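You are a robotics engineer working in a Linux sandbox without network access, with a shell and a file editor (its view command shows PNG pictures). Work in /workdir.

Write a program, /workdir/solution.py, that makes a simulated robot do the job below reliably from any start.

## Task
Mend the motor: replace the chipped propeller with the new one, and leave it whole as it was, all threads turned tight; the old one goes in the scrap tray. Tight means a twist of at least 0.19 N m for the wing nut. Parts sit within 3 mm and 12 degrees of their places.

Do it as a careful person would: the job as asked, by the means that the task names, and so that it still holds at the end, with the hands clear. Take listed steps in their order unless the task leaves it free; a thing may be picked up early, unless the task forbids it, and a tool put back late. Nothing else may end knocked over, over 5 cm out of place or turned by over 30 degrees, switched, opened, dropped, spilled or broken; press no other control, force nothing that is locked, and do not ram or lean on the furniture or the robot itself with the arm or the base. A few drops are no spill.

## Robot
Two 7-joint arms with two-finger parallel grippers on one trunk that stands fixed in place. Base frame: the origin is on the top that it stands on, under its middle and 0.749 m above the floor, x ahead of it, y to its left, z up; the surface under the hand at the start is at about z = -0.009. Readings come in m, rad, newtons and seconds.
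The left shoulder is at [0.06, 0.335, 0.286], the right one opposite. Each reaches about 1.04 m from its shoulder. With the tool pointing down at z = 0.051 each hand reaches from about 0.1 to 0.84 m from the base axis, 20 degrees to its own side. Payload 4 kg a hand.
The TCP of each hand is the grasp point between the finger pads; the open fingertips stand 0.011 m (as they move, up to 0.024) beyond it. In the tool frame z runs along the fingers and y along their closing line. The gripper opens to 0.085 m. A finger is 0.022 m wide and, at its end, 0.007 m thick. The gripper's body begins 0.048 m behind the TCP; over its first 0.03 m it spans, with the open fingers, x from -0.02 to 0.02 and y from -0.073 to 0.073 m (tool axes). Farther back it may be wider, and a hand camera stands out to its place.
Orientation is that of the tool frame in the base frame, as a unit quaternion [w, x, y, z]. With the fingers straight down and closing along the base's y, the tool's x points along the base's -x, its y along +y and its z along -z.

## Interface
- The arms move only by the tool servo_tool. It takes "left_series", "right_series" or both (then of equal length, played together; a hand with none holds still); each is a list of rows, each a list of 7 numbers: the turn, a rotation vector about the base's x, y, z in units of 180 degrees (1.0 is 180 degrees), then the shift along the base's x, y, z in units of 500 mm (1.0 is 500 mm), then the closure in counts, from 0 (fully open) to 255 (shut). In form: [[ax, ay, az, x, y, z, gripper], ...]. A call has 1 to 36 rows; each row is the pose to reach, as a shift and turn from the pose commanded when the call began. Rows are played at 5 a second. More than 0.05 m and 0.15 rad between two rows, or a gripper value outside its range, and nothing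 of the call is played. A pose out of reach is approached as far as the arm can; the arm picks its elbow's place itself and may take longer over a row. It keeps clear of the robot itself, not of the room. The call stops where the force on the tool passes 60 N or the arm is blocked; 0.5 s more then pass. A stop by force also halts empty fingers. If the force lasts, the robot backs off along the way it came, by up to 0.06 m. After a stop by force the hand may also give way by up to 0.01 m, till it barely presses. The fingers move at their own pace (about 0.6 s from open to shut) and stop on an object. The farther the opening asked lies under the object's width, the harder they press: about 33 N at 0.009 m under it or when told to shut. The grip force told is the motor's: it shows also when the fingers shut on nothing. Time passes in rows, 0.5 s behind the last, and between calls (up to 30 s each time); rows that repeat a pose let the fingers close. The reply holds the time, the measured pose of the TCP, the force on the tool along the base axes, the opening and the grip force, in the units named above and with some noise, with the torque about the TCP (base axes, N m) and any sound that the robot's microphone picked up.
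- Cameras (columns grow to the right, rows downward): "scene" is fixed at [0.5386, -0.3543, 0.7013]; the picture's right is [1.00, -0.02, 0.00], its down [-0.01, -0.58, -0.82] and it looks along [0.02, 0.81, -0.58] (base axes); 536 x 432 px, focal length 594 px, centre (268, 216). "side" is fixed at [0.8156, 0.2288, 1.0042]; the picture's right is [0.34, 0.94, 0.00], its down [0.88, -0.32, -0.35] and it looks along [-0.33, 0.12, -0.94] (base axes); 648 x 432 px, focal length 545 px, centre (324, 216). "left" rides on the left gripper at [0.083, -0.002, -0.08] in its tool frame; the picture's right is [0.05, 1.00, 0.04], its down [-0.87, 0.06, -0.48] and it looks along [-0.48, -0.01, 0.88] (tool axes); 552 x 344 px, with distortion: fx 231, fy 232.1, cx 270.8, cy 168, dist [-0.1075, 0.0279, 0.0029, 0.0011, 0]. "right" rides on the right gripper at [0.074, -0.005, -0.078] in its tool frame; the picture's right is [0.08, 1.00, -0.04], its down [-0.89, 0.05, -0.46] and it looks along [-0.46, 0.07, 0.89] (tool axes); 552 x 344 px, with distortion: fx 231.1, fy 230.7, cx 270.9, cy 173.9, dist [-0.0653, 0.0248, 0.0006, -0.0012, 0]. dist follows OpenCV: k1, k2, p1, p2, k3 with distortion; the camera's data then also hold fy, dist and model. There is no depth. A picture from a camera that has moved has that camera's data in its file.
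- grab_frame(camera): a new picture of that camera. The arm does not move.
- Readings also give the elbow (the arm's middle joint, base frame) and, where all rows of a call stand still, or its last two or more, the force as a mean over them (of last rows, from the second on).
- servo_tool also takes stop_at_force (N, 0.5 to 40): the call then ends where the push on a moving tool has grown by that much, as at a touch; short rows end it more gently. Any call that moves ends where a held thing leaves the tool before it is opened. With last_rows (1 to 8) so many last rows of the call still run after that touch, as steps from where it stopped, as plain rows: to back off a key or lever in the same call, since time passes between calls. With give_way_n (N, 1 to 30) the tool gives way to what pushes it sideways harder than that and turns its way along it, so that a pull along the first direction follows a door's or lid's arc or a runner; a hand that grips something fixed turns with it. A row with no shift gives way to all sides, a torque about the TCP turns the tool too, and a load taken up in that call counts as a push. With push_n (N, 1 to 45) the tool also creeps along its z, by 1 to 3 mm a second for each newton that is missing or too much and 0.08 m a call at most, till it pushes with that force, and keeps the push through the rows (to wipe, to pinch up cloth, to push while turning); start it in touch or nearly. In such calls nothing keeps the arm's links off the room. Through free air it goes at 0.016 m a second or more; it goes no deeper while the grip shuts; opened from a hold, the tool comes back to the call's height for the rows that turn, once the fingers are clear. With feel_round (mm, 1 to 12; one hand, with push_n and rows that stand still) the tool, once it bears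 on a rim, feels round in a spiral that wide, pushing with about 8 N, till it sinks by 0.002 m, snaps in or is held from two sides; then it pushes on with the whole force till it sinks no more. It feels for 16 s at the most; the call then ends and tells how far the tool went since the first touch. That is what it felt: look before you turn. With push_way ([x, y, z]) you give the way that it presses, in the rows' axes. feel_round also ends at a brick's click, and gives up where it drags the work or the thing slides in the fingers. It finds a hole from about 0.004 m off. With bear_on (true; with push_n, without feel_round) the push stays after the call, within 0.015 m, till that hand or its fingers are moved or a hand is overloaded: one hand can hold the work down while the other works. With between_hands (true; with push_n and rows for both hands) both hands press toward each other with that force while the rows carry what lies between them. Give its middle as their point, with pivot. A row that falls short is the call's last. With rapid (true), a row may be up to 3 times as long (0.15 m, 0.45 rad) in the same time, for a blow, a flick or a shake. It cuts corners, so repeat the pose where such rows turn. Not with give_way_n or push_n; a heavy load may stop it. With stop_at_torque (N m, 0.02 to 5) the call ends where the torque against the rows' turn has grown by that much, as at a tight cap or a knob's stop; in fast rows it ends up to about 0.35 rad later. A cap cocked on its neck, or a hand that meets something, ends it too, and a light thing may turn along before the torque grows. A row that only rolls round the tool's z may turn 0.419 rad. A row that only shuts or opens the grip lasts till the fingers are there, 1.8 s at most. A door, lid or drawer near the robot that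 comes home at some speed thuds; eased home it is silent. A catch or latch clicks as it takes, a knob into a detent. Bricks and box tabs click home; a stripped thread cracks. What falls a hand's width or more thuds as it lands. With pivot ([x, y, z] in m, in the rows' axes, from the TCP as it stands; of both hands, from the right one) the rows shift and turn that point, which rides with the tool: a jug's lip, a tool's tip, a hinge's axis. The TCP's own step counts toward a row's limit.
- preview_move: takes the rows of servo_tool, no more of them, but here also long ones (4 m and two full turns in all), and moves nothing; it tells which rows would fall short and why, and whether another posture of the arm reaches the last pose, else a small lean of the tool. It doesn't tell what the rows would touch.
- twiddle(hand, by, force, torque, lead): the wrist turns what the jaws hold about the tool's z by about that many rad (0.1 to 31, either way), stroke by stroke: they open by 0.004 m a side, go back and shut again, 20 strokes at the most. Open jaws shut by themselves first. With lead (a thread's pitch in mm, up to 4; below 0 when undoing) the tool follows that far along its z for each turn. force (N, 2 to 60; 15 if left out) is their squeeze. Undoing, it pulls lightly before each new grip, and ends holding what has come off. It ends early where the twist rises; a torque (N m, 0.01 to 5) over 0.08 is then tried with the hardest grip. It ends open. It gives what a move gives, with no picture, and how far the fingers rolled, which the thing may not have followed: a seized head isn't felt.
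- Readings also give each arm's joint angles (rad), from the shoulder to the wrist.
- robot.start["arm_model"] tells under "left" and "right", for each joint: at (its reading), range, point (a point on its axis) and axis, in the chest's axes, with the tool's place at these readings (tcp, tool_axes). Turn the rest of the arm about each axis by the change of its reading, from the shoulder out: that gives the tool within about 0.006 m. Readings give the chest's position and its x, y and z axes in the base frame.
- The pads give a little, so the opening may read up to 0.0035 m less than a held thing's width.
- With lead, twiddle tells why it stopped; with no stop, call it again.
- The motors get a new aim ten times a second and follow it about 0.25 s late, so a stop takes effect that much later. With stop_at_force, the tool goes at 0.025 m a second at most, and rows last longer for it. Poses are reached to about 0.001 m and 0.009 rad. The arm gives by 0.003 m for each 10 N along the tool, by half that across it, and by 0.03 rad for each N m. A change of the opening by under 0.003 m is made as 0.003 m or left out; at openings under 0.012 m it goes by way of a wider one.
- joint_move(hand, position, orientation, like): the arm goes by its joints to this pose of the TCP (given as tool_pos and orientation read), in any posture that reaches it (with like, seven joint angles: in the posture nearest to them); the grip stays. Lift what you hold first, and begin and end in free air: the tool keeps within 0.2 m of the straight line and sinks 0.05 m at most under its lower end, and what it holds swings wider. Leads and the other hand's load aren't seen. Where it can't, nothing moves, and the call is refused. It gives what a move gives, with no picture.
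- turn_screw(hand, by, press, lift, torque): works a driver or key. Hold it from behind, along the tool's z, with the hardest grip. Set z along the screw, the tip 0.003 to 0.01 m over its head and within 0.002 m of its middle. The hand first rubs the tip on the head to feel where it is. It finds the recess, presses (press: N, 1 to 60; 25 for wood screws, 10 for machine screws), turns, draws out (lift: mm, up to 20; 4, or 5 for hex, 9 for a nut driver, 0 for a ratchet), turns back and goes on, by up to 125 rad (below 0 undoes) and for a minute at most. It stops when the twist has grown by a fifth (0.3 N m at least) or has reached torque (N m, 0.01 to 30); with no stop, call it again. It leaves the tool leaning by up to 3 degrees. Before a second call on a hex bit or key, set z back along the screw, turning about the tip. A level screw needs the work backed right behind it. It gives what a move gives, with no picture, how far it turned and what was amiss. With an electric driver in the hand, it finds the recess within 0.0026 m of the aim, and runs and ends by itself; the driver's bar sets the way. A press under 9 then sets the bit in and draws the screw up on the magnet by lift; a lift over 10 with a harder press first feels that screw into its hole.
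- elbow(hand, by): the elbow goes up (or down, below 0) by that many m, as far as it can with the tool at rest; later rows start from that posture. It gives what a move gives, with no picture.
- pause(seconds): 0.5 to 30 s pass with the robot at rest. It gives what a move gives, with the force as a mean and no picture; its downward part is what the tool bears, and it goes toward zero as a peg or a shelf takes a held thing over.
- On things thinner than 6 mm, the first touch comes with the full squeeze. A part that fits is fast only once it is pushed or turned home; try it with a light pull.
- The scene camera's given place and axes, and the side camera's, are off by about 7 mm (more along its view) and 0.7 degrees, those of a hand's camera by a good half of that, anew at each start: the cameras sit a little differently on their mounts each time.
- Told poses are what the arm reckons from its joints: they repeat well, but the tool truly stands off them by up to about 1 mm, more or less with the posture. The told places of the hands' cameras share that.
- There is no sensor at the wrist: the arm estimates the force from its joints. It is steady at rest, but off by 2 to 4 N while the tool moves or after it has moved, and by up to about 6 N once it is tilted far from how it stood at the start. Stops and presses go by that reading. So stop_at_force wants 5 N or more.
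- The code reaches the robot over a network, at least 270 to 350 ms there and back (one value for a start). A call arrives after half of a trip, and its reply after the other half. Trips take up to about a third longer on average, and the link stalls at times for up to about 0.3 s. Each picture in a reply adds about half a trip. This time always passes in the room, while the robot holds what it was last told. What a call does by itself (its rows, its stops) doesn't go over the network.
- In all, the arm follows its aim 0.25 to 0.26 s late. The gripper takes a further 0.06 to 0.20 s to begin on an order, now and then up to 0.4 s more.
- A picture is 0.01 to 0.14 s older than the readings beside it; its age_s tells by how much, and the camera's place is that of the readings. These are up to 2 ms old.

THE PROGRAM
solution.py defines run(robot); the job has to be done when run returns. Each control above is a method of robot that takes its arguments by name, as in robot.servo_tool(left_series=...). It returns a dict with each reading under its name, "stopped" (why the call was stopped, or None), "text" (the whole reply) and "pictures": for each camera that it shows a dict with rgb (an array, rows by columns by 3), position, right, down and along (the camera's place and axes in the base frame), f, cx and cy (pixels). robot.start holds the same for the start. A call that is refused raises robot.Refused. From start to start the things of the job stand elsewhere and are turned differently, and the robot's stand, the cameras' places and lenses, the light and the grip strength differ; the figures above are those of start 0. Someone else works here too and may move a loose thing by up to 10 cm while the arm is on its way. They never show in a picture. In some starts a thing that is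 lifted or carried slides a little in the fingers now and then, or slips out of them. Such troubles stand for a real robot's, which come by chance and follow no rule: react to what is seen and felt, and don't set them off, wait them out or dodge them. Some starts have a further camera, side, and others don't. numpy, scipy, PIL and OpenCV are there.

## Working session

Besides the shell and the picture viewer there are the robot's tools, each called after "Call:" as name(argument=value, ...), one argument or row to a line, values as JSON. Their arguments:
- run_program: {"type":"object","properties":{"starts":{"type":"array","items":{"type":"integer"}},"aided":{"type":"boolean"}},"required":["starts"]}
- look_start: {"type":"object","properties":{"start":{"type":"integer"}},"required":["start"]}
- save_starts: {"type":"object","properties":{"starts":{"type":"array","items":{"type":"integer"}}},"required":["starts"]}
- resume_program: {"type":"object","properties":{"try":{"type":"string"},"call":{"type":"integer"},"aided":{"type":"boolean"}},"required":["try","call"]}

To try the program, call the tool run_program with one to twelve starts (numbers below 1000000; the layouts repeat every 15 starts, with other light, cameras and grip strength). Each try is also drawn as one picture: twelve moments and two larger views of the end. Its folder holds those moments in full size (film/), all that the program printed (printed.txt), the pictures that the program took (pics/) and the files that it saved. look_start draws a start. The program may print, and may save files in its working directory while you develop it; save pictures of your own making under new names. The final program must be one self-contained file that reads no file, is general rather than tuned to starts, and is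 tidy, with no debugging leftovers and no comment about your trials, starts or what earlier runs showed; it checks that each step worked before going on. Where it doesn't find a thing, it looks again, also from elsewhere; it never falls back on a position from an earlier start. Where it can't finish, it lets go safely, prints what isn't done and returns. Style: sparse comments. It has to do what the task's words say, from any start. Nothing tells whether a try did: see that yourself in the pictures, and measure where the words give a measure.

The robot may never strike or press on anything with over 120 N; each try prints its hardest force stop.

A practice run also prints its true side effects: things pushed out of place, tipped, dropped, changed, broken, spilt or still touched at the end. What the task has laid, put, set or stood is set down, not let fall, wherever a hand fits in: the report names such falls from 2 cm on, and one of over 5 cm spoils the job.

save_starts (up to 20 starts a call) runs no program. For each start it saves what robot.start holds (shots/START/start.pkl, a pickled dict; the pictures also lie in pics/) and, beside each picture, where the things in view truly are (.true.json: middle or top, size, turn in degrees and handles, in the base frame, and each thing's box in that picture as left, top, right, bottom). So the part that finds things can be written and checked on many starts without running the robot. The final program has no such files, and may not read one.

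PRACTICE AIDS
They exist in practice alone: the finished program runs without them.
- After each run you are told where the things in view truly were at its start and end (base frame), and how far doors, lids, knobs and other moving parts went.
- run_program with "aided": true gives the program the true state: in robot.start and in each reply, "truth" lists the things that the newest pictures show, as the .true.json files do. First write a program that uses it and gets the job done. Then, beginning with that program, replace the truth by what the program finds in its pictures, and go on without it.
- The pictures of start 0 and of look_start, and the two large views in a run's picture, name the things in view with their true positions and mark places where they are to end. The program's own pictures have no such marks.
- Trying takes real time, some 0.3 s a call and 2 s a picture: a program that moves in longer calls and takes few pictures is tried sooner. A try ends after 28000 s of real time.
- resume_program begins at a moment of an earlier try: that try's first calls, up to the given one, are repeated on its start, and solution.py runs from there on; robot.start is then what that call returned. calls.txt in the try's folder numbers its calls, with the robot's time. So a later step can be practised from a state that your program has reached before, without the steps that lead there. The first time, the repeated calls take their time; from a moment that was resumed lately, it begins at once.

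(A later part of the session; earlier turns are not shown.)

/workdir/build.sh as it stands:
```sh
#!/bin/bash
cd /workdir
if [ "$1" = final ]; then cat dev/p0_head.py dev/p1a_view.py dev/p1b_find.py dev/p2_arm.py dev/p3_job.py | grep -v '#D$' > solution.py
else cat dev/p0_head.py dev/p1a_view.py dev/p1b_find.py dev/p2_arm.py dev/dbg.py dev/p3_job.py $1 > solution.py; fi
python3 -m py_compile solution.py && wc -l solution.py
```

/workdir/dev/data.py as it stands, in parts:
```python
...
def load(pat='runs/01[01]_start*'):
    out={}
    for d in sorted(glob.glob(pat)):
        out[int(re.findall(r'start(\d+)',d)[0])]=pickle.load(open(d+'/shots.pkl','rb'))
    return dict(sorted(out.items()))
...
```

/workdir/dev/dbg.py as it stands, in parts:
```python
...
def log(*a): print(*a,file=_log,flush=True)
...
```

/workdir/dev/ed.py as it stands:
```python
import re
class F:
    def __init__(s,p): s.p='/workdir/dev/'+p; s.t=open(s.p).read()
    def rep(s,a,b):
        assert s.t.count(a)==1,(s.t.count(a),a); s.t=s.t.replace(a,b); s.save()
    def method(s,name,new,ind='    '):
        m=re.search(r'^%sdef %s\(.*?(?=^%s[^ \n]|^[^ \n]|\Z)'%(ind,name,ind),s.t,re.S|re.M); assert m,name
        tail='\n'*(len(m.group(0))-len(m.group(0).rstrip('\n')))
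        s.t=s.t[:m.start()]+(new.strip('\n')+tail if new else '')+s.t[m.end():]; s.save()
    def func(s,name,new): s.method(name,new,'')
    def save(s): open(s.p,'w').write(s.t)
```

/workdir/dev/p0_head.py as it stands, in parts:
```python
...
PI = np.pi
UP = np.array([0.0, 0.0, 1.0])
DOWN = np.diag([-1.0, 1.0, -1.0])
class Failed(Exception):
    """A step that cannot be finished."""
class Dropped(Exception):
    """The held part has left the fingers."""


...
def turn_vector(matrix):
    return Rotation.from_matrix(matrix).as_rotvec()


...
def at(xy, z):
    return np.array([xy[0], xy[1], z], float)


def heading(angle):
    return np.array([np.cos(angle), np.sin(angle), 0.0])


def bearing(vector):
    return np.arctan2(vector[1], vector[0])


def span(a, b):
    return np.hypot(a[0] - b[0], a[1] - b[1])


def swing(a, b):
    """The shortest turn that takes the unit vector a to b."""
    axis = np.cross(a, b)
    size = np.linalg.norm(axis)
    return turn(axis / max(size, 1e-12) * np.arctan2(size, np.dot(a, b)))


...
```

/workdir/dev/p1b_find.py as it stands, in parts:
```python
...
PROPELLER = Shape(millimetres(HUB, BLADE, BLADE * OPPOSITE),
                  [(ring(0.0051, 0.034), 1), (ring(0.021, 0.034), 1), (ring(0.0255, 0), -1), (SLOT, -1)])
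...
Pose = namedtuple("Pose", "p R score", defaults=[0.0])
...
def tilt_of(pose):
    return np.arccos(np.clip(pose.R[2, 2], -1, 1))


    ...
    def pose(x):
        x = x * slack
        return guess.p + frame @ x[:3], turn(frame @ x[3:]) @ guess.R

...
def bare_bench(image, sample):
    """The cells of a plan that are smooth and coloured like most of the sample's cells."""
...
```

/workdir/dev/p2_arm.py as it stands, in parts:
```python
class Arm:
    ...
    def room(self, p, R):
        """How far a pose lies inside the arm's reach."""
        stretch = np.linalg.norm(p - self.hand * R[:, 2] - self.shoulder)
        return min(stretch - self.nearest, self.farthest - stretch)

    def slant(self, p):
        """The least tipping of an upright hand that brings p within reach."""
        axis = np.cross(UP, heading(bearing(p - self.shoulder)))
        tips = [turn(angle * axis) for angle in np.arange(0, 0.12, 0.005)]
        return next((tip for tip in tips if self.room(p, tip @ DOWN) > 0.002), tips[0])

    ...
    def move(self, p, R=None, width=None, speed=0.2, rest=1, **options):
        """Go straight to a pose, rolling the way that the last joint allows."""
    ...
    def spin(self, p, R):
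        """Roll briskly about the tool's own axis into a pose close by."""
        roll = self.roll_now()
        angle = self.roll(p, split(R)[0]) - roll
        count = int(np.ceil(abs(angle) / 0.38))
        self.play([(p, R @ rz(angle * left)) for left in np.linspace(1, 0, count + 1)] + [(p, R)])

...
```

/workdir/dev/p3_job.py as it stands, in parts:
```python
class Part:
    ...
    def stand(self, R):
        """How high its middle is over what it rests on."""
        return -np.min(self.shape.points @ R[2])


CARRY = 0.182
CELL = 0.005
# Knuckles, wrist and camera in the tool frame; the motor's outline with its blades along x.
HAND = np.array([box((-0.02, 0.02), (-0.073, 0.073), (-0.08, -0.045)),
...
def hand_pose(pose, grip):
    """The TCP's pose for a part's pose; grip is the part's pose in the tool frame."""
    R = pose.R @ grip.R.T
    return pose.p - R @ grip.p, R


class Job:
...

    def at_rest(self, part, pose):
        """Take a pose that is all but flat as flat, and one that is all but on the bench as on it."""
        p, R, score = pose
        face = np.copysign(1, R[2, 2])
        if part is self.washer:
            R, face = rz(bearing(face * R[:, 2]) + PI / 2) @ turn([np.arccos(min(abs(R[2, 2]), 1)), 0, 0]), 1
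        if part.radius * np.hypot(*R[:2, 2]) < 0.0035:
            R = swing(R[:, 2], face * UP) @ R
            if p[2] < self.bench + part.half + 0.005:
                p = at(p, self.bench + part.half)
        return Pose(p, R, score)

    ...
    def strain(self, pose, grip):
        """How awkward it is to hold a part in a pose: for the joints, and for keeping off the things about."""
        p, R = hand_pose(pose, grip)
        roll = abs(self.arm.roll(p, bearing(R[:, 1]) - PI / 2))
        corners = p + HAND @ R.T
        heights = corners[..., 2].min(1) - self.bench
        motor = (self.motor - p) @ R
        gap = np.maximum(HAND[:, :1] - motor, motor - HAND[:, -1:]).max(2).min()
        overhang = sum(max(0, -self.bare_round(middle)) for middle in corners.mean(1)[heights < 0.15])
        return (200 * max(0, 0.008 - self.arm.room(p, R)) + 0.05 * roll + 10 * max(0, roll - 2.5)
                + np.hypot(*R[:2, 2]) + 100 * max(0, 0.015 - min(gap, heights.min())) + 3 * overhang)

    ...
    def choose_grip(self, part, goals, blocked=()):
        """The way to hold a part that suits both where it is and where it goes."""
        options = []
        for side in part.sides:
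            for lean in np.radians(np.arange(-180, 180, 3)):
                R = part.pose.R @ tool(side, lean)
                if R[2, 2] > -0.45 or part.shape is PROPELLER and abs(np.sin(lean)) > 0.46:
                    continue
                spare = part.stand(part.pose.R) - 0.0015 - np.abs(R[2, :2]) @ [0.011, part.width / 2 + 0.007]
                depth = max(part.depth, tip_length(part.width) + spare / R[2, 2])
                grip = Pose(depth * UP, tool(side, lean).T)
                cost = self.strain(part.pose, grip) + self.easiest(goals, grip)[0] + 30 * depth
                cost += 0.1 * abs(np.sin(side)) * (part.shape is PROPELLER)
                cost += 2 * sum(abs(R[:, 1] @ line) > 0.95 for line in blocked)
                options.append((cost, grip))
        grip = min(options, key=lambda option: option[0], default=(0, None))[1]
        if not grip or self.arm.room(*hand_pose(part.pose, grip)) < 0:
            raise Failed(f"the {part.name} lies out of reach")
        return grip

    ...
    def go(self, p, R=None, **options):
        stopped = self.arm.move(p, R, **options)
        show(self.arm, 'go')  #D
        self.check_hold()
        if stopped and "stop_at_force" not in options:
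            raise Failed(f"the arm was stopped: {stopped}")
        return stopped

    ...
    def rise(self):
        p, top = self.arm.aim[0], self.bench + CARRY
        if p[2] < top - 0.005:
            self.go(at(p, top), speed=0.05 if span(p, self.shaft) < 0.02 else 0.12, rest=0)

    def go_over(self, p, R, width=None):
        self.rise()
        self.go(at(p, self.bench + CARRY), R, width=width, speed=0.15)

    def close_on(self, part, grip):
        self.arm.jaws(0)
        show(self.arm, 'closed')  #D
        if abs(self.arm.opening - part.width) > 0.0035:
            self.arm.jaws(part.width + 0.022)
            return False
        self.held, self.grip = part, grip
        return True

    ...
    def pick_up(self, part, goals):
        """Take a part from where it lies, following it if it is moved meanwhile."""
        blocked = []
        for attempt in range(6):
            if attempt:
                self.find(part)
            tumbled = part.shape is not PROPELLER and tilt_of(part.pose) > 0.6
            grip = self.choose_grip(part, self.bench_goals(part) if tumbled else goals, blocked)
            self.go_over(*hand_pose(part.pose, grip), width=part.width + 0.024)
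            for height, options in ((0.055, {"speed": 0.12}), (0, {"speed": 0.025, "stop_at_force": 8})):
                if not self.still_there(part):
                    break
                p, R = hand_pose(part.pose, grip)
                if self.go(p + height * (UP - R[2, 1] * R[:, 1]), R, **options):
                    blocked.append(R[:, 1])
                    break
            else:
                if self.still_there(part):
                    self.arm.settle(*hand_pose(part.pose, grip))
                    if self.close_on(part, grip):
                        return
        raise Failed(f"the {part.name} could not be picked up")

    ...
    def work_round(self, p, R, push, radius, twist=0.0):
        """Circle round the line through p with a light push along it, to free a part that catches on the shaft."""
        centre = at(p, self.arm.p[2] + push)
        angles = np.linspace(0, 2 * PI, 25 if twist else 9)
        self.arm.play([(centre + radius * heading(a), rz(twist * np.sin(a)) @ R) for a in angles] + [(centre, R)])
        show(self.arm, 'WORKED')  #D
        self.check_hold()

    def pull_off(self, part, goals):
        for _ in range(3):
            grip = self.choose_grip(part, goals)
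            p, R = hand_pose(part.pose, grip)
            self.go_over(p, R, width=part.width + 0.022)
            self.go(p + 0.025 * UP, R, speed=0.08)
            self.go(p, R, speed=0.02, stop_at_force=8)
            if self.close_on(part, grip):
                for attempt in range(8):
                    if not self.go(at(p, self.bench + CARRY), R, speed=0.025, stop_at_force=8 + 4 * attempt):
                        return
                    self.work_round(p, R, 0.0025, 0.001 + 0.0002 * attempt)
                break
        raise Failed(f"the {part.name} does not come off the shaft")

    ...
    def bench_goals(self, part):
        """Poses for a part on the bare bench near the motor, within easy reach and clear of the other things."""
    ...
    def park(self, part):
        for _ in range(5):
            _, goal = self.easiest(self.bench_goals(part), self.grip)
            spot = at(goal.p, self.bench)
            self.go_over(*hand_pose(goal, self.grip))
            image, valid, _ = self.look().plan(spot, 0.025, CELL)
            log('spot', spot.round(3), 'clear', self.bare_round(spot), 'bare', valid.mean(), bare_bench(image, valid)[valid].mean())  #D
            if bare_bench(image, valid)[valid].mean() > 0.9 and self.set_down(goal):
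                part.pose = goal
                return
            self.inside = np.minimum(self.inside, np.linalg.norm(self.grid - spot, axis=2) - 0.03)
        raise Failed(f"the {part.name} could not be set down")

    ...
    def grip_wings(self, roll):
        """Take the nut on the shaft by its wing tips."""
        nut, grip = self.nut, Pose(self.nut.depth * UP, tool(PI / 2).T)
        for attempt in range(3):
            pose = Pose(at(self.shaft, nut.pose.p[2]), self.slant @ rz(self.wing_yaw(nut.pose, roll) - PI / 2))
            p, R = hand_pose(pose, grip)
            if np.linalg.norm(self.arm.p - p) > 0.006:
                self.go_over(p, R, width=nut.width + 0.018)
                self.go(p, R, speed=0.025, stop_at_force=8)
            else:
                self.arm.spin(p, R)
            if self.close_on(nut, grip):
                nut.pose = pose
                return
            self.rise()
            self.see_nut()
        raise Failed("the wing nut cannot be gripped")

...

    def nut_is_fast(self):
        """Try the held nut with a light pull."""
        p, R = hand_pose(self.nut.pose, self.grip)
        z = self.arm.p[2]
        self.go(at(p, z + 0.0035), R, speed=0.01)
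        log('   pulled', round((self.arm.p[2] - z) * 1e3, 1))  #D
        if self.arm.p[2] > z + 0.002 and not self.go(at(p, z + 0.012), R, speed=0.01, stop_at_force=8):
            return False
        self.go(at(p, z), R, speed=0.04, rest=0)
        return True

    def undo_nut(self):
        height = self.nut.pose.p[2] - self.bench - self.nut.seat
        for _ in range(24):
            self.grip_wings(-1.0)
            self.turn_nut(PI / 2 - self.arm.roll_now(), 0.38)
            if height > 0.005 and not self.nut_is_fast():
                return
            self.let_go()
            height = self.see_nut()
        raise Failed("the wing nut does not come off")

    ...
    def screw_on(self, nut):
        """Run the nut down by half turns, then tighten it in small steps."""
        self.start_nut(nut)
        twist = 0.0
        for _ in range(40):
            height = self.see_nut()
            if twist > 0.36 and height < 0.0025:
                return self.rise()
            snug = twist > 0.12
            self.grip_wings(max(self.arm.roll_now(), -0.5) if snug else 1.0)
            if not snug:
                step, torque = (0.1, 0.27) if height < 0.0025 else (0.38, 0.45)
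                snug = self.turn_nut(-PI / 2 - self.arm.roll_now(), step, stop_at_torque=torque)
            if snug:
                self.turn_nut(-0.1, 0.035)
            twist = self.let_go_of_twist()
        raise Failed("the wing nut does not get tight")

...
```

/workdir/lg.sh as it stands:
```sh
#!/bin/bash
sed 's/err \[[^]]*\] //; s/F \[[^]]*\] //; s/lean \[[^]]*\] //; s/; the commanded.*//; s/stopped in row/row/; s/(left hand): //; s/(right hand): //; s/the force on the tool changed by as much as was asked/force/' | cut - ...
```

```bash
cd /workdir; sed -n 10,40p runs/018_start11/log.txt | sed 's/; the commanded.*//; s/the force on the tool changed by as much as was aske.*/force/' | cut -c1-200; ls runs/018_start11; sed -n 1,50p runs/018_start11/calls.txt | cut -c1-200; for d in runs/018_*; do echo $d $(grep "closed" $d/log.txt | sed 's/.*err \(\[[^]]*\]\).*/\1/' | sed -n '1p;6p;12p' | tr '\n' ' '); done
```

```text
== take wing nut
   go t=53.0 p [ 0.2298 -0.3732  0.1801] err [-0.4 -0.5 -0.8] yaw -174.0 roll 0.34 lean [-0.3 -1.5] F [ 0.1  0.9 -1.4] Mz 0.05 open 0.0622  
   go t=55.9 p [ 0.2304 -0.3733  0.1401] err [ 0.2 -0.6  0.7] yaw -174.0 roll 0.34 lean [-0.3 -1.5] F [-0.7 -0.2 -0.2] Mz 0.16 open 0.0622  
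   closed t=57.9 p [ 0.2304 -0.3726  0.1404] err [0.2 0.1 1. ] yaw -174.2 roll 0.34 lean [-0.5 -1.5] F [-0.5  5.9  0.6] Mz 0.09 open 0.044  
   turned t=58.9 p [ 0.2304 -0.3726  0.1404] err [0. 0. 0.] yaw -174.2 roll 0.35 lean [-0.5 -1.5] F [-0.5  5.8  1.1] Mz 0.13 open 0.044  ['right hand out of reach, approached as far as the arm can: ro
nut wing nut #8 [ 0.2299 -0.3722  0.1224] yaw -84.2 tilt 0.0 score 0.84 ERR [-0.1 -0.2  0.4] yaw -0.2 tilt 0
   height 0.3 seen 0.0
   closed t=64.8 p [ 0.2303 -0.3723  0.1397] err [0.1 0.4 0.2] yaw -174.3 roll 0.35 lean [-0.6 -1.5] F [ 0.   5.1 -0.6] Mz 0.07 open 0.044  
   turned t=69.4 p [ 0.2301 -0.3722  0.1399] err [-0.1  0.5  0.1] yaw -104.3 roll 1.57 lean [-1.2  0.3] F [-2.1 10.2  2. ] Mz 0.27 open 0.044  
nut wing nut #9 [ 0.2296 -0.3721  0.1228] yaw 165.3 tilt 0.0 score 0.76 ERR [-0.4 -0.1  0.8] yaw -0.7 tilt 0
   height 0.5 seen 0.4
   closed t=80.3 p [ 0.2295 -0.3744  0.1395] err [-0.7 -1.7 -0.3] yaw 75.2 roll -1.58 lean [1.6 0. ] F [-3.1  0.9 -0.1] Mz 0.01 open 0.044  
   turned t=86.0 p [ 0.2303 -0.3706  0.1395] err [ 0.1  2.1 -1.1] yaw -103.8 roll 1.57 lean [-1.   0.4] F [-1.3 13.5 -0.5] Mz 0.15 open 0.044  
nut wing nut #10 [ 0.2295 -0.3722  0.1234] yaw 167.0 tilt 0.0 score 0.78 ERR [-0.5 -0.2  0.4] yaw 0.0 tilt 0
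   height 1.2 seen 1.0
   closed t=94.6 p [ 0.2294 -0.3746  0.1396] err [-0.8 -1.9 -0.9] yaw 76.9 roll -1.55 lean [ 1.5 -0.2] F [-1.4  0.6  0.4] Mz 0.12 open 0.044  
   turned t=99.5 p [ 0.2303 -0.3702  0.14  ] err [ 0.1  2.5 -1.2] yaw -103.9 roll 1.57 lean [-0.9  0.5] F [ 4.  18.3 -0.2] Mz -0.05 open 0.044  
nut wing nut #11 [ 0.2296 -0.3722  0.1238] yaw 166.6 tilt 0.0 score 0.79 ERR [-0.4 -0.2 -0.2] yaw 0.6 tilt 0
   height 1.9 seen 1.5
   closed t=108.3 p [ 0.2291 -0.3755  0.1403] err [-1.1 -2.8 -0.7] yaw 76.6 roll -1.56 lean [ 1.5 -0.3] F [-0.7  0.7  0. ] Mz 0.06 open 0.044  
   turned t=112.5 p [ 0.2307 -0.3696  0.1409] err [ 0.5  3.1 -0.9] yaw -104.0 roll 1.57 lean [-1.1  0.3] F [ 4.6 23.3 -2.2] Mz 0.04 open 0.044  
nut wing nut #12 [ 0.2292 -0.3724  0.1246] yaw 166.0 tilt 0.0 score 0.81 ERR [-0.8 -0.4 -0.4] yaw -0.0 tilt 0
   height 2.4 seen 2.2
   closed t=121.2 p [ 0.2294 -0.3759  0.1413] err [-0.8 -3.2 -0.4] yaw 76.1 roll -1.57 lean [ 1.6 -0.8] F [-2.5  0.2  0.9] Mz 0.1 open 0.044  
   turned t=125.4 p [ 0.2306 -0.3695  0.1417] err [ 0.4  3.2 -0.7] yaw -103.4 roll 1.57 lean [-1.1  0.3] F [ 7.6 22.2  0.4] Mz 0.19 open 0.044  
nut wing nut #13 [ 0.2295 -0.3723  0.1255] yaw 167.1 tilt 0.0 score 0.81 ERR [-0.5 -0.3  0.5] yaw 0.1 tilt 0
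   height 3.0 seen 3.1
   closed t=134.1 p [ 0.2291 -0.3757  0.1419] err [-1.1 -3.  -0.6] yaw 77.2 roll -1.55 lean [ 1.5 -0.7] F [-2.8 -1.2 -1.3] Mz 0.09 open 0.044  
   turned t=138.3 p [ 0.2305 -0.3695  0.1422] err [ 0.3  3.2 -1. ] yaw -104.0 roll 1.57 lean [-1.1  0.3] F [ 5.  24.  -0.6] Mz 0.09 open 0.044  
nut wing nut #14 [ 0.2294 -0.3721  0.1262] yaw 165.9 tilt 0.0 score 0.81 ERR [-0.6 -0.1  0.2] yaw -0.1 tilt 0
   height 3.8 seen 3.8
calls.txt
film
film.png
log.txt
meta.pkl
pics
printed.txt
solution.py
state_drop260.pkl
state_mount_new_propeller.pkl
state_mount_washer.pkl
state_park_washer.pkl
state_park_wing_nut.pkl
state_scrap_chipped_propeller.pkl
1 1.6 s servo_tool
2 5.0 s servo_tool
3 8.0 s servo_tool
4 8.3 s grab_frame
5 13.1 s servo_tool
6 13.4 s grab_frame
7 19.6 s servo_tool
8 19.9 s grab_frame
9 23.1 s servo_tool
10 23.4 s grab_frame
11 25.6 s servo_tool
12 25.9 s grab_frame
13 30.1 s servo_tool
14 30.4 s grab_frame
15 34.6 s servo_tool
16 34.9 s grab_frame
17 37.1 s servo_tool
18 37.4 s grab_frame
19 42.1 s servo_tool
20 45.5 s servo_tool
21 47.2 s servo_tool
22 53.0 s servo_tool
23 55.9 s servo_tool
24 57.9 s servo_tool
25 58.9 s servo_tool
26 60.5 s servo_tool
27 60.8 s grab_frame
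28 62.8 s servo_tool
29 64.8 s servo_tool
30 69.4 s servo_tool
31 71.0 s servo_tool
32 71.3 s grab_frame
33 78.4 s servo_tool
34 80.3 s servo_tool
35 86.0 s servo_tool
36 87.6 s servo_tool
37 88.0 s grab_frame
38 92.7 s servo_tool
39 94.6 s servo_tool
40 99.5 s servo_tool
41 101.4 s servo_tool
42 101.7 s grab_frame
43 106.3 s servo_tool
44 108.3 s servo_tool
45 112.5 s servo_tool
46 114.3 s servo_tool
47 114.6 s grab_frame
48 119.3 s servo_tool
49 121.2 s servo_tool
50 125.4 s servo_tool
runs/018_start11 [0.2 0.1 1. ] [-0.8 -3.2 -0.4] [-1.3 -3.4 -0.6]
runs/018_start12 [0.1 0. 0.2] [-0.4 0.3 -0. ] [0.3 0.1 0. ]
runs/018_start32 [-0.1 -0.2 -0.2] [0.1 0.3 0.1] [-0.4 0.3 -0.4]
runs/018_start33 [0.1 0. 0. ] [0.3 0.3 0.5] [ 0.4 0.1 -0.2]
runs/018_start34 [-0.1 -0.3 0.1] [-0.2 0.2 -0.1] [-0.1 0. -0.2]
runs/018_start35 [ 0.2 0.3 -0. ] [0.2 0.3 0.2] [0.2 0.3 0. ]
runs/018_start37 [ 0.1 -0.4 0.4] [0.2 0. 0. ] [0. 0.2 0.5]
runs/018_start38 [ 0.4 0.3 -0.1] [ 0.2 -0.6 -0.1]
runs/018_start39 [-0.4 0.1 -0.1] [-0.2 0.1 -0.2] [-0.2 0.1 -0.3]
runs/018_start40 [-0.3 0. 0.2] [ 0. -0.2 0. ] [0. 0.2 0.2]
runs/018_start43 [-0.3 0.5 0.3] [-0.7 0.3 0.4] [-0.6 0.4 0.1]
runs/018_start44 [-0.1 -0.1 -0.2] [ 0.4 -0.1 -0.4] [ 0.2 0.1 -0.7]
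```

```bash
cd /workdir; grep -h "out of reach" runs/*/log.txt | sed 's/.*open//' | sort | uniq -c; grep -l "out of reach" runs/*/log.txt; for d in runs/01[4-7]_start11 runs/017_start26; do echo $d; grep -m1 slant $d/log.txt;  grep "closed\|turned" $d/log.txt | head -12 | cut -c1-160; done; python3 - <<'EOF'
import pickle,numpy as np
np.set_printoptions(suppress=True,precision=4)
s=pickle.load(open('shots/11/start.pkl','rb'))
m=s['arm_model']['right']
for k,v in m.items(): print(k,np.array(v))
EOF
```

```text
      1  0.044  ["right hand out of reach, approached as far as the arm can: row 1 (row 1: the arm would meet the robot's body; short by 0.004 m and 0.035 rad)"]
      1  0.044  ["right hand out of reach, approached as far as the arm can: row 5 (row 5: the arm would meet the robot's body; short by 0.015 m and 0.105 rad)"]
      1  0.044  ['right hand out of reach, approached as far as the arm can: row 1 (row 1: joint 4 at its end (1 is at the shoulder); short by 0.001 m and 0.314 rad)']
      1  0.0752 gf 0.0 j [-0.588  2.529  0.005] el 0.7019  ['left hand out of reach, approached as far as the arm can: row 3 (row 3: joint 4 at its end (1 is at the shoulder); short by 0.006 m and 0.0 rad)']
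      1  0.0764  ['left hand out of reach, approached as far as the arm can: row 19 (row 19: joint 4 at its end (1 is at the shoulder); short by 0.018 m and 0.052 rad)']
runs/011_start10/log.txt
runs/017_start19/log.txt
runs/018_start11/log.txt
runs/014_start11
runs/015_start11
runs/016_start11
bench -0.001306791753087913 fix [ 0.0016 -0.0032 -0.0028 -0.0008 -0.0002 -0.0042] slant [0.4 1.7 0. ]
   closed t=55.4 p [ 0.2301 -0.3723  0.1397] err [-0.   0.4  0.3] yaw -174.2 roll 0.35 lean [-0.7 -1.7] F [-1.1  1.4  0. ] Mz 0.11 open 0.044  
   turned t=58.2 p [ 0.2299 -0.3723  0.14  ] err [-0.2  0.4  0.3] yaw -103.9 roll 1.57 lean [-1.2  0.2] F [-5.4  1.9  1.1] Mz 0.23 open 0.044  
   closed t=66.8 p [ 0.2298 -0.3732  0.1397] err [-0.3 -0.5  0. ] yaw 76.0 roll -1.57 lean [1.5 0.1] F [ 0.8 -0.1 -0.6] Mz 0.11 open 0.044  
   turned t=71.1 p [ 0.2299 -0.3713  0.14  ] err [-0.2  1.4 -0.4] yaw -103.1 roll 1.57 lean [-0.8  0.3] F [-0.9  9.  -0.5] Mz 0.14 open 0.044  
   closed t=79.8 p [ 0.2297 -0.3742  0.1398] err [-0.4 -1.5 -0.6] yaw 77.4 roll -1.55 lean [1.5 0.1] F [-1.6  2.1 -0.4] Mz 0.06 open 0.044  
   turned t=84.0 p [ 0.2299 -0.3708  0.1403] err [-0.2  1.9 -0.8] yaw -102.9 roll 1.57 lean [-0.8  0.5] F [ 2.9 14.1 -0.2] Mz 0.15 open 0.044  
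   closed t=92.5 p [ 0.2298 -0.3736  0.1409] err [-0.3 -0.9 -0.2] yaw 78.0 roll -1.55 lean [1.6 0. ] F [-0.9  0.2  0.1] Mz -0.03 open 0.044  
   turned t=96.8 p [ 0.2301 -0.3712  0.1413] err [-0.   1.5 -0.5] yaw -103.2 roll 1.57 lean [-1.   0.4] F [-0.5  9.9 -0.2] Mz 0.17 open 0.044  
   closed t=105.5 p [ 0.2296 -0.3736  0.1412] err [-0.5 -0.9 -0.6] yaw 76.9 roll -1.57 lean [ 1.6 -0.1] F [-2.   1.3  0.9] Mz -0.1 open 0.044  
   turned t=109.8 p [ 0.2302 -0.371   0.1417] err [ 0.1  1.7 -0.8] yaw -103.1 roll 1.57 lean [-0.8  0.5] F [1.5 6.  0.5] Mz 0.18 open 0.044  
   closed t=118.5 p [ 0.2296 -0.3739  0.1419] err [-0.5 -1.2 -0.6] yaw 77.1 roll -1.56 lean [1.5 0.1] F [-2.  -0.3  1.8] Mz 0.07 open 0.044  
   turned t=122.7 p [ 0.2301 -0.3711  0.1422] err [-0.   1.6 -1. ] yaw -103.2 roll 1.57 lean [-0.7  0.4] F [ 3.3  6.7 -0.7] Mz 0.0 open 0.044  
runs/017_start26
bench -0.0008404730578581987 fix [ 0.0044 -0.0009  0.0079 -0.0016  0.0111 -0.0041] slant [0.4 1.7 0. ]
   closed t=124.8 p [ 0.2302 -0.372   0.1399] err [-0.1  0.2  0.1] yaw -173.7 roll 0.35 lean [-0.8 -1.7] F [ 0.3 -0.4  0.9] Mz 0.24 open 0.044  
   turned t=127.3 p [ 0.2305 -0.3725  0.1402] err [ 0.2 -0.3  0.2] yaw -103.3 roll 1.57 lean [-1.1 -0.1] F [2.6 2.  1.5] Mz 0.1 open 0.044  
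   closed t=135.4 p [ 0.2299 -0.3735  0.1401] err [-0.4 -1.3  0.2] yaw 75.9 roll -1.57 lean [1.2 0.5] F [-0.7 -0.2  1.8] Mz 0.01 open 0.044  
   turned t=140.9 p [ 0.2306 -0.3706  0.1405] err [ 0.3  1.6 -0.2] yaw -103.5 roll 1.57 lean [-1.3  0.9] F [1.3 9.3 5. ] Mz 0.04 open 0.044  
   closed t=149.3 p [ 0.2301 -0.3736  0.1408] err [-0.2 -1.4  0.1] yaw 76.8 roll -1.56 lean [1.4 0.5] F [ 1.4 -0.3  0.4] Mz 0.23 open 0.044  
   turned t=155.1 p [ 0.2306 -0.3707  0.1411] err [ 0.3  1.5 -0.4] yaw -103.8 roll 1.57 lean [-1.2  0.8] F [2.8 7.6 1.9] Mz 0.06 open 0.044  
   closed t=163.7 p [ 0.23   -0.3736  0.1413] err [-0.3 -1.4 -0.1] yaw 76.5 roll -1.57 lean [1.3 0.4] F [ 1.3 -0.4  0.1] Mz 0.24 open 0.044  
   turned t=169.2 p [ 0.2307 -0.3707  0.1418] err [ 0.4  1.5 -0.3] yaw -103.6 roll 1.57 lean [-1.1  0.7] F [2.5 8.4 2.9] Mz -0.03 open 0.044  
   closed t=177.7 p [ 0.2299 -0.3737  0.1417] err [-0.4 -1.5 -0.4] yaw 76.4 roll -1.57 lean [1.1 0.3] F [ 4.5 -0.9  0.6] Mz 0.18 open 0.044  
   turned t=182.8 p [ 0.2306 -0.3706  0.1422] err [ 0.3  1.6 -0.6] yaw -103.6 roll 1.57 lean [-1.1  0.4] F [ 4.6 10.5  1.3] Mz 0.02 open 0.044  
   closed t=191.7 p [ 0.2301 -0.3736  0.142 ] err [-0.2 -1.4 -0.9] yaw 76.8 roll -1.56 lean [1.1 0.1] F [ 3.2 -1.2  1.6] Mz 0.24 open 0.044  
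   turned t=196.7 p [ 0.2308 -0.3705  0.1427] err [ 0.5  1.7 -0.9] yaw -104.0 roll 1.57 lean [-1.3  0.3] F [2.8 8.6 4.6] Mz 0.29 open 0.044  
at [ 0.0127  0.3037  0.7447  1.3537 -0.2028  1.5617 -2.4307]
range [[-3.0543  3.0543]
 [-2.1991  2.1991]
 [-3.0543  3.0543]
 [ 0.0349  2.5307]
 [-3.0543  3.0543]
 [-2.042   2.042 ]
 [-3.0543  3.0543]]
point [[ 0.06   -0.33   -0.1283]
 [ 0.0601 -0.3354  0.    ]
 [ 0.1231 -0.3409  0.2008]
 [ 0.19   -0.3354  0.4003]
 [ 0.3521 -0.4666  0.397 ]
 [ 0.4325 -0.5356  0.3961]
 [ 0.4324 -0.5356  0.2286]]
axis [[ 0.      0.      1.    ]
 [-0.0128  0.9999  0.    ]
 [-0.299  -0.0038 -0.9542]
 [ 0.6373  0.7435 -0.2027]
 [-0.758   0.6522  0.0092]
 [ 0.6523  0.758  -0.0014]
 [ 0.0011  0.0009  1.    ]]
slides [False False False False False False False]
tcp [ 0.4323 -0.5357  0.0866]
tool_axes [[-1.     -0.0003  0.0011]
 [-0.0003  1.     -0.0009]
 [-0.0011 -0.0009 -1.    ]]
```

```bash
cd /workdir; for d in runs/017_* runs/018_*; do echo $d $(grep "pulled" $d/log.txt | awk '{print $2}' | tr '\n' ' ') '|' $(grep -B30 -m1 "== put wing\|FELL" $d/log.txt | grep height | tail -1); done; grep -A200 "STATE screw" runs/018_start32/log.txt | grep -v "^nut" | sed 's/; the commanded.*//; s/the force on the tool changed by as much as was aske.*/force/; s/lean \[[^]]*\] //' | cut -c1-170
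```

```text
runs/017_start13 0.0 0.0 0.0 0.0 0.0 2.9 | height 8.9 seen 9.0
runs/017_start14 0.1 0.0 0.0 0.0 0.1 3.0 | height 8.9 seen 9.2
runs/017_start15 0.0 0.1 0.0 0.1 0.0 3.1 | height 8.7 seen 8.7
runs/017_start16 0.0 0.0 0.0 0.0 0.0 2.8 | height 9.0 seen 8.8
runs/017_start17 0.0 0.0 0.1 0.0 3.6 | height 8.3 seen 8.2
runs/017_start18 0.0 0.0 0.0 0.0 0.0 3.4 | height 8.6 seen 8.6
runs/017_start19 0.0 0.0 0.0 0.0 0.0 3.2 | height 8.9 seen 8.8
runs/017_start20 0.0 0.0 0.0 0.0 0.0 2.4 | height 9.3 seen 9.3
runs/017_start21 0.1 0.0 0.0 0.0 3.1 | height 8.1 seen 8.1
runs/017_start22 0.0 0.0 0.0 0.0 0.0 2.6 | height 8.9 seen 8.6
runs/017_start23 0.1 0.1 0.0 0.0 0.0 3.1 | height 8.9 seen 9.0
runs/017_start26 0.1 0.0 0.0 -0.1 3.0 | height 8.5 seen 8.4
runs/018_start11 0.1 0.1 0.1 0.1 1.3 1.3 |
runs/018_start12 0.1 0.0 0.1 0.1 3.6 | height 8.3 seen 8.1
runs/018_start32 0.1 0.0 0.0 0.0 0.0 3.4 0.1 | height 9.1 seen 9.2
runs/018_start33 0.0 0.0 0.0 0.0 0.0 2.7 | height 8.8 seen 8.7
runs/018_start34 0.0 0.0 0.0 0.0 0.0 3.6 | height 8.9 seen 8.9
runs/018_start35 0.0 0.0 0.0 0.1 0.0 3.4 | height 9.1 seen 9.1
runs/018_start37 0.0 0.0 0.0 0.0 0.0 3.5 | height 8.9 seen 9.0
runs/018_start38 0.0 0.0 0.0 0.0 2.9 | height 8.5 seen 8.6
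runs/018_start39 0.0 0.0 0.0 0.0 0.0 3.3 | height 9.4 seen 9.5
runs/018_start40 0.0 0.0 0.0 0.0 0.1 3.3 | height 9.1 seen 9.1
runs/018_start43 0.0 0.0 0.0 0.1 0.0 3.3 | height 9.2 seen 9.1
runs/018_start44 0.0 0.0 0.1 0.0 0.0 3.0 | height 8.9 seen 8.7
STATE screw_on_wing nut t=311.5
== take wing nut
   go t=314.6 p [0.5365 0.3171 0.1732] err [-0.4 -0.1  0.1] yaw 179.8 roll 0.02 F [-0.5  1.5 -1.3] Mz -0.12 open 0.068  
again wing nut #37 [0.537  0.3173 0.0016] yaw 89.6 tilt 0.0 score 0.80 ERR [-0.   0.3 -0.4] yaw -0.4 tilt 0
   go t=317.4 p [0.5364 0.3178 0.0737] err [-0.6  0.5  0.1] yaw 179.8 roll 0.02 F [0.1 0.2 0.8] Mz -0.03 open 0.068  
again wing nut #38 [0.5367 0.3172 0.0016] yaw 89.9 tilt 0.0 score 0.82 ERR [-0.3  0.2 -0.4] yaw -0.1 tilt 0
   go t=321.2 p [0.5364 0.3168 0.0182] err [-0.3 -0.4 -0.4] yaw 179.8 roll 0.03 F [-2.2 -1.1  0.5] Mz 0.01 open 0.0676  
again wing nut #39 [0.5364 0.317  0.0016] yaw 89.7 tilt 0.0 score 0.82 ERR [-0.6  0.  -0.4] yaw -0.3 tilt 0
   closed t=324.6 p [0.5364 0.3172 0.019 ] err [-0.2 -0.2  0.1] yaw 179.8 roll 0.02 F [-0.7 -0.5 -1.2] Mz -0.04 open 0.0441  
== put wing nut
   go t=327.2 p [0.5366 0.3179 0.1731] err [-0.   0.5  0. ] yaw 179.8 roll 0.02 F [ 0.1 -0.2 -2.9] Mz -0.06 open 0.0441  
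   go t=332.6 p [0.4665 0.4619 0.1733] err [0.  0.2 0.2] yaw -24.6 roll 2.40 F [-0.3  0.6  0. ] Mz -0.04 open 0.0441  
regard wing nut #40 [0.4671 0.4615 0.1547] yaw -114.3 tilt 0.1 score 0.91 ERR [ 1.1 -0.5 -1.3] yaw 0.7 tilt 1
   shift [-0.7 -0.1  1.6] turn [-0.   0.2 -0.3]
   go t=334.7 p [0.466  0.4622 0.1516] err [-0.5  0.5  0. ] yaw -24.6 roll 2.40 F [ 0.5 -0.2  2.4] Mz 0.06 open 0.0441  
   go t=340.5 p [0.4671 0.4615 0.1414] err [ 0.3 -0.  -0. ] yaw -24.6 roll 2.40 F [ 1.1 -1.6 -0.6] Mz -0.02 open 0.0441 stopped in row 7 (left hand): force
past end 2.2
   turned t=345.1 p [0.4662 0.4616 0.1405] err [-0.3 -0.1  1.7] yaw -161.8 roll 0.00 F [-0.2 -2.5  3.7] Mz -0.05 open 0.0441  
   turned t=349.7 p [0.4668 0.4621 0.14  ] err [0.3 0.4 2.1] yaw 60.7 roll -2.40 F [-1.5 -1.1  4.6] Mz -0.03 open 0.0441  
   go t=351.3 p [0.4667 0.4621 0.1401] err [ 0.2  0.4 -3.4] yaw 60.7 roll -2.40 F [ 1.1  0.2 -7.7] Mz -0.04 open 0.0441  
   pulled 0.1
   go t=352.3 p [0.4668 0.4621 0.14  ] err [0.3 0.4 0. ] yaw 60.7 roll -2.40 F [-1.2 -0.4 -0.5] Mz -0.05 open 0.0441  
   height 8.4 seen 8.4
   closed t=359.9 p [0.4663 0.4615 0.1397] err [-0.2 -0.2 -0.3] yaw -118.9 roll 0.75 F [-0.6  2.1 -1.6] Mz 0.01 open 0.0441  
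   turned t=362.4 p [0.4663 0.4618 0.1392] err [-0.2  0.1 -0.2] yaw 107.8 roll -1.57 F [ 0.2 -2.3 -1.1] Mz -0.08 open 0.0441  
   twist -0.04
   height 7.9 seen 7.7
   closed t=369.7 p [0.4662 0.4619 0.1396] err [-0.3  0.2  0.2] yaw -72.5 roll 1.56 F [ 0.   1.5 -0.1] Mz -0.13 open 0.0441  
   turned t=373.3 p [0.4666 0.4613 0.1387] err [ 0.1 -0.4  0.1] yaw 107.7 roll -1.57 F [-0.8 -0.7 -0.3] Mz 0.01 open 0.0441  
   twist -0.04
   height 7.0 seen 6.9
   closed t=380.4 p [0.4664 0.462  0.1388] err [-0.1  0.3  0.2] yaw -72.0 roll 1.57 F [-0.1 -0.5 -0.7] Mz -0.17 open 0.0441  
   turned t=383.5 p [0.4666 0.4613 0.1381] err [ 0.1 -0.4  0.3] yaw 108.0 roll -1.57 F [ 0.5 -1.4 -1.2] Mz -0.09 open 0.0441  
   twist 0.0
   height 6.2 seen 6.3
   closed t=390.5 p [0.4663 0.462  0.1378] err [-0.2  0.3 -0.1] yaw -72.2 roll 1.57 F [ 1.3 -0.9 -0.6] Mz -0.11 open 0.0441  
   turned t=393.6 p [0.4666 0.4614 0.1371] err [ 0.1 -0.3 -0. ] yaw 107.7 roll -1.57 F [-1.5 -3.5 -1.3] Mz -0.06 open 0.0441  
   twist -0.08
   height 5.5 seen 5.5
   closed t=400.6 p [0.4664 0.462  0.1373] err [-0.1  0.3  0.2] yaw -72.2 roll 1.57 F [-1.6 -0.2 -0.8] Mz -0.14 open 0.0441  
   turned t=404.1 p [0.4667 0.4613 0.1363] err [ 0.2 -0.4 -0.1] yaw 107.8 roll -1.57 F [ 0.3 -5.6 -0.9] Mz 0.04 open 0.0441  
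   twist 0.12
   height 4.8 seen 5.0
   closed t=411.2 p [0.4665 0.462  0.1361] err [ 0.   0.3 -0.4] yaw -72.2 roll 1.57 F [-1.2  1.6 -0.2] Mz 0.03 open 0.0441  
   turned t=414.2 p [0.4667 0.4615 0.1354] err [ 0.2 -0.2 -0.3] yaw 107.6 roll -1.57 F [ 0.6 -2.7 -1.2] Mz 0.03 open 0.0441  
   twist 0.13
   height 4.1 seen 4.1
   closed t=419.4 p [0.4663 0.4622 0.1357] err [-0.2  0.5 -0. ] yaw 107.6 roll -1.58 F [-1.3  1.5 -1.6] Mz -0.11 open 0.0441  
   turned t=421.0 p [0.4664 0.4623 0.1357] err [-0.1  0.6  0. ] yaw 102.1 roll -1.68 F [-1.9  1.5 -0.8] Mz -0.07 open 0.0441  
   twist 0.05
   height 4.1 seen 4.2
   closed t=427.9 p [0.4666 0.4616 0.1355] err [ 0.1 -0.1 -0.2] yaw -77.8 roll 1.47 F [-0.6 -0.6  0.3] Mz -0.02 open 0.0441  
   turned t=431.0 p [0.4667 0.4617 0.1349] err [ 0.2 -0.  -0.1] yaw 107.8 roll -1.57 F [-1.5 -4.6  0.3] Mz -0.06 open 0.0441  
   twist 0.01
   height 3.4 seen 3.4
   closed t=438.2 p [0.4665 0.4618 0.1351] err [0.  0.1 0.1] yaw -72.8 roll 1.56 F [-1.8  0.7 -1.2] Mz -0.03 open 0.0441  
   turned t=441.2 p [0.4667 0.4616 0.1341] err [ 0.2 -0.1 -0.2] yaw 107.8 roll -1.57 F [ 1.3 -3.9 -0.9] Mz 0.03 open 0.0441  
   twist 0.06
   height 2.7 seen 2.6
   closed t=448.4 p [0.4665 0.4617 0.1344] err [ 0.  -0.   0.2] yaw -72.3 roll 1.56 F [ 0.6 -0.4 -0.6] Mz -0.07 open 0.0441  
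   turned t=451.5 p [0.4667 0.4617 0.1336] err [ 0.2 -0.   0.1] yaw 107.8 roll -1.57 F [-1.9 -4.2 -1.1] Mz 0.05 open 0.0441  
   twist 0.02
   height 1.9 seen 1.9
   closed t=458.3 p [0.4663 0.4619 0.1339] err [-0.2  0.2  0.4] yaw -72.2 roll 1.57 F [0.3 0.2 0.2] Mz -0.02 open 0.0441  
   turned t=465.7 p [0.4665 0.4616 0.1328] err [ 0.  -0.1  0. ] yaw 108.0 roll -1.57 F [ 0.9 -2.2  0.8] Mz -0.01 open 0.0441  
   twist 0.08
   height 1.2 seen 1.1
   closed t=473.2 p [0.4666 0.4621 0.1327] err [ 0.1  0.4 -0. ] yaw -72.2 roll 1.57 F [-2.3 -1.3 -0.7] Mz -0.05 open 0.0441  
   turned t=480.2 p [0.4669 0.4618 0.1322] err [0. 0. 0.] yaw 161.5 roll -0.64 F [-0.4  1.7 -0.8] Mz -0.23 open 0.0441 stopped in row 23 (left hand): the torque grew by t
   turned t=481.8 p [0.4669 0.4618 0.1322] err [0.4 0.1 0. ] yaw 157.2 roll -0.74 F [ 1.1 -1.5  1.4] Mz 0.31 open 0.0441  
   twist 0.32
   height 0.6 seen 0.3
   closed t=487.0 p [0.4667 0.4616 0.1324] err [ 0.2 -0.1  0.4] yaw 158.4 roll -0.70 F [ 0.3 -1.1 -1.4] Mz -0.14 open 0.0441  
   turned t=488.5 p [0.4666 0.4616 0.1324] err [ 0.1 -0.1  0.4] yaw 154.0 roll -0.80 F [0.1 0.4 1. ] Mz 0.55 open 0.0441  
   twist 0.72
   height 0.4 seen 0.2
   go t=492.1 p [0.4662 0.461  0.1733] err [-0.3 -0.7  0.2] yaw 153.0 roll -0.80 F [-0.4  0.3 -1.8] Mz -0.15 open 0.0601  
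again wing nut #55 [0.4663 0.4618 0.1151] yaw 65.2 tilt 0.0 score 0.75 ERR [-0.7 -0.2  0.1] yaw 0.2 tilt 0
   go t=494.9 p [0.5733 0.5994 0.2407] err [-0.6  0.4 -0.4] yaw 153.0 roll -0.97 F [-0.5 -1.3  0.3] Mz -0.01 open 0.0601  
again chipped propeller #56 [0.5733 0.5998 0.0081] yaw 120.5 tilt 0.0 score 0.67 ERR [-0.7 -0.2 -3.9] yaw -0.5 tilt 0
```

```bash
cd /workdir/dev; cat > _e.py <<'EOF'
from ed import F
f=F('p2_arm.py')
f.method('settle','''
    def settle(self, p, R, within=0.0005):
        """Go to a pose close by, and take up what the commanded pose has drifted."""
        for _ in range(3):
            if np.linalg.norm(p - self.p) < within and np.linalg.norm(turn_vector(R @ self.R.T)) < 0.04:
                break
            self.aim = 0.2 * self.aim[0] + 0.8 * self.p, self.aim[1]
            self.move(p, R, speed=0.025)
''')
f.rep("if self.room(p, tip @ DOWN) > 0.002), tips[0])","if self.room(p, tip @ DOWN) > 0.004), tips[0])")
f=F('p3_job.py')
f.method('at_rest','''
    def at_rest(self, part, pose):
        """Take a pose that is all but flat as flat, and one that is all but on the bench as on it."""
        p, R, score = pose
        if part.radius * np.hypot(*R[:2, 2]) < 0.0035:
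            R = swing(R[:, 2], np.sign(R[2, 2]) * UP) @ R
            if p[2] < self.bench + part.half + 0.005:
                p = at(p, self.bench + part.half)
        return Pose(p, R, score)
''')
f.rep("""        return -np.min(self.shape.points @ R[2])
""",'''        return -np.min(self.shape.points @ R[2])

    @property
    def toppled(self):
        return self.shape is not PROPELLER and tilt_of(self.pose) > 0.6
''')
f.rep("""        for side in part.sides:
""","""        on_side = part.toppled and tilt_of(part.pose) < 2.9
        for side in bearing(part.pose.R[2]) + np.array([0, PI]) if on_side else part.sides:
""")
f.rep("""            tumbled = part.shape is not PROPELLER and tilt_of(part.pose) > 0.6
            grip = self.choose_grip(part, self.bench_goals(part) if tumbled else goals, blocked)
            self.go_over(*hand_pose(part.pose, grip), width=part.width + 0.024)
""","""            grip = self.choose_grip(part, self.bench_goals(part) if part.toppled else goals, blocked)
            p, R = hand_pose(part.pose, grip)
            self.go_over(p - 0.11 * R[:, 2], R, width=part.width + 0.024)
""")
f.rep("self.go(p + height * (UP - R[2, 1] * R[:, 1]), R, **options)","self.go(p - back * R[:, 2], R, **options)")
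f.rep("for height, options in ((0.055","for back, options in ((0.055")
f.rep("""        return (200 * max(0, 0.008 - self.arm.room(p, R)) + 0.05 * roll + 10 * max(0, roll - 2.5)
                + np.hypot(*R[:2, 2]) + 100""","""        lean = np.arccos(np.clip(-R[2, 2], -1, 1))
        return (200 * max(0, 0.008 - self.arm.room(p, R)) + 0.05 * roll + 10 * max(0, roll - 2.5)
                + 0.5 * lean * (1 + lean) + 100""")
f.method('go_over','''
    def go_over(self, p, R, width=None):
        """Go at carrying height; where the straight way passes too near the shoulder, by a wider one."""
        arm = self.arm
        self.rise()
        for _ in range(3):
            self.go(at(p, self.bench + CARRY), R, width=width, speed=0.15)
            if span(arm.p, p) < 0.01:
                return
            self.go(arm.p + 0.08 * heading(bearing(arm.p - arm.shoulder)))
        raise Failed("the arm cannot reach")
''')
f.method('pull_off','''
    def draw_up(self, p, R):
        """Slide the held part up and off the shaft."""
        for attempt in range(8):
            if not self.go(at(p, self.bench + CARRY), R, speed=0.025, stop_at_force=8 + 4 * attempt):
                return
            self.work_round(p, R, 0.0025, 0.001 + 0.0002 * attempt)
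        raise Failed(f"the {self.held.name} does not come off the shaft")

    def pull_off(self, part, goals):
        grip = self.choose_grip(part, goals)
        p, R = hand_pose(part.pose, grip)
        self.go_over(p, R, width=part.width + 0.022)
        self.go(p + 0.025 * UP, R, speed=0.08)
        self.arm.settle(p + 0.025 * UP, R, 0.001)
        self.go(p, R, speed=0.02, stop_at_force=8)
        if self.arm.p[2] > p[2] + 0.002 or not self.close_on(part, grip):
            raise Dropped
        self.draw_up(p, R)
''')
f.rep("if bare_bench(image, valid)[valid].mean() > 0.9 and","if valid.mean() > 0.3 and bare_bench(image, valid)[valid].mean() > 0.9 and")
f.rep("""                self.arm.spin(p, R)
""","""                self.arm.spin(p, R)
            self.arm.settle(p, R, 0.001)
""")
f.method('nut_is_fast','''
    def nut_is_fast(self):
        """Try the held nut with a light pull."""
        p, R = hand_pose(self.nut.pose, self.grip)
        z = self.arm.p[2]
        self.go(at(p, z + 0.0035), R, speed=0.01)
        log('   pulled', round((self.arm.p[2] - z) * 1e3, 1))  #D
        if self.arm.p[2] > z + 0.0007:
            return False
        self.go(at(p, z), R, speed=0.04, rest=0)
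        return True
''')
f.rep("""            if height > 0.005 and not self.nut_is_fast():
                return
""","""            if height > 0.005 and not self.nut_is_fast():
                return self.draw_up(*self.arm.aim)
""")
f.rep("snug = twist > 0.12","snug = twist > 0.16")
import re
for n in ['p0_head.py','p3_job.py','x2.py']:
    f=F(n); f.t=f.t.replace('Dropped','Lost').replace('"""The held part has left the fingers."""','"""A part is not in the fingers, or not where it was taken to be."""'); f.save()
EOF
python3 _e.py; cd ..; ./build.sh
```

```text
1256 solution.py
```

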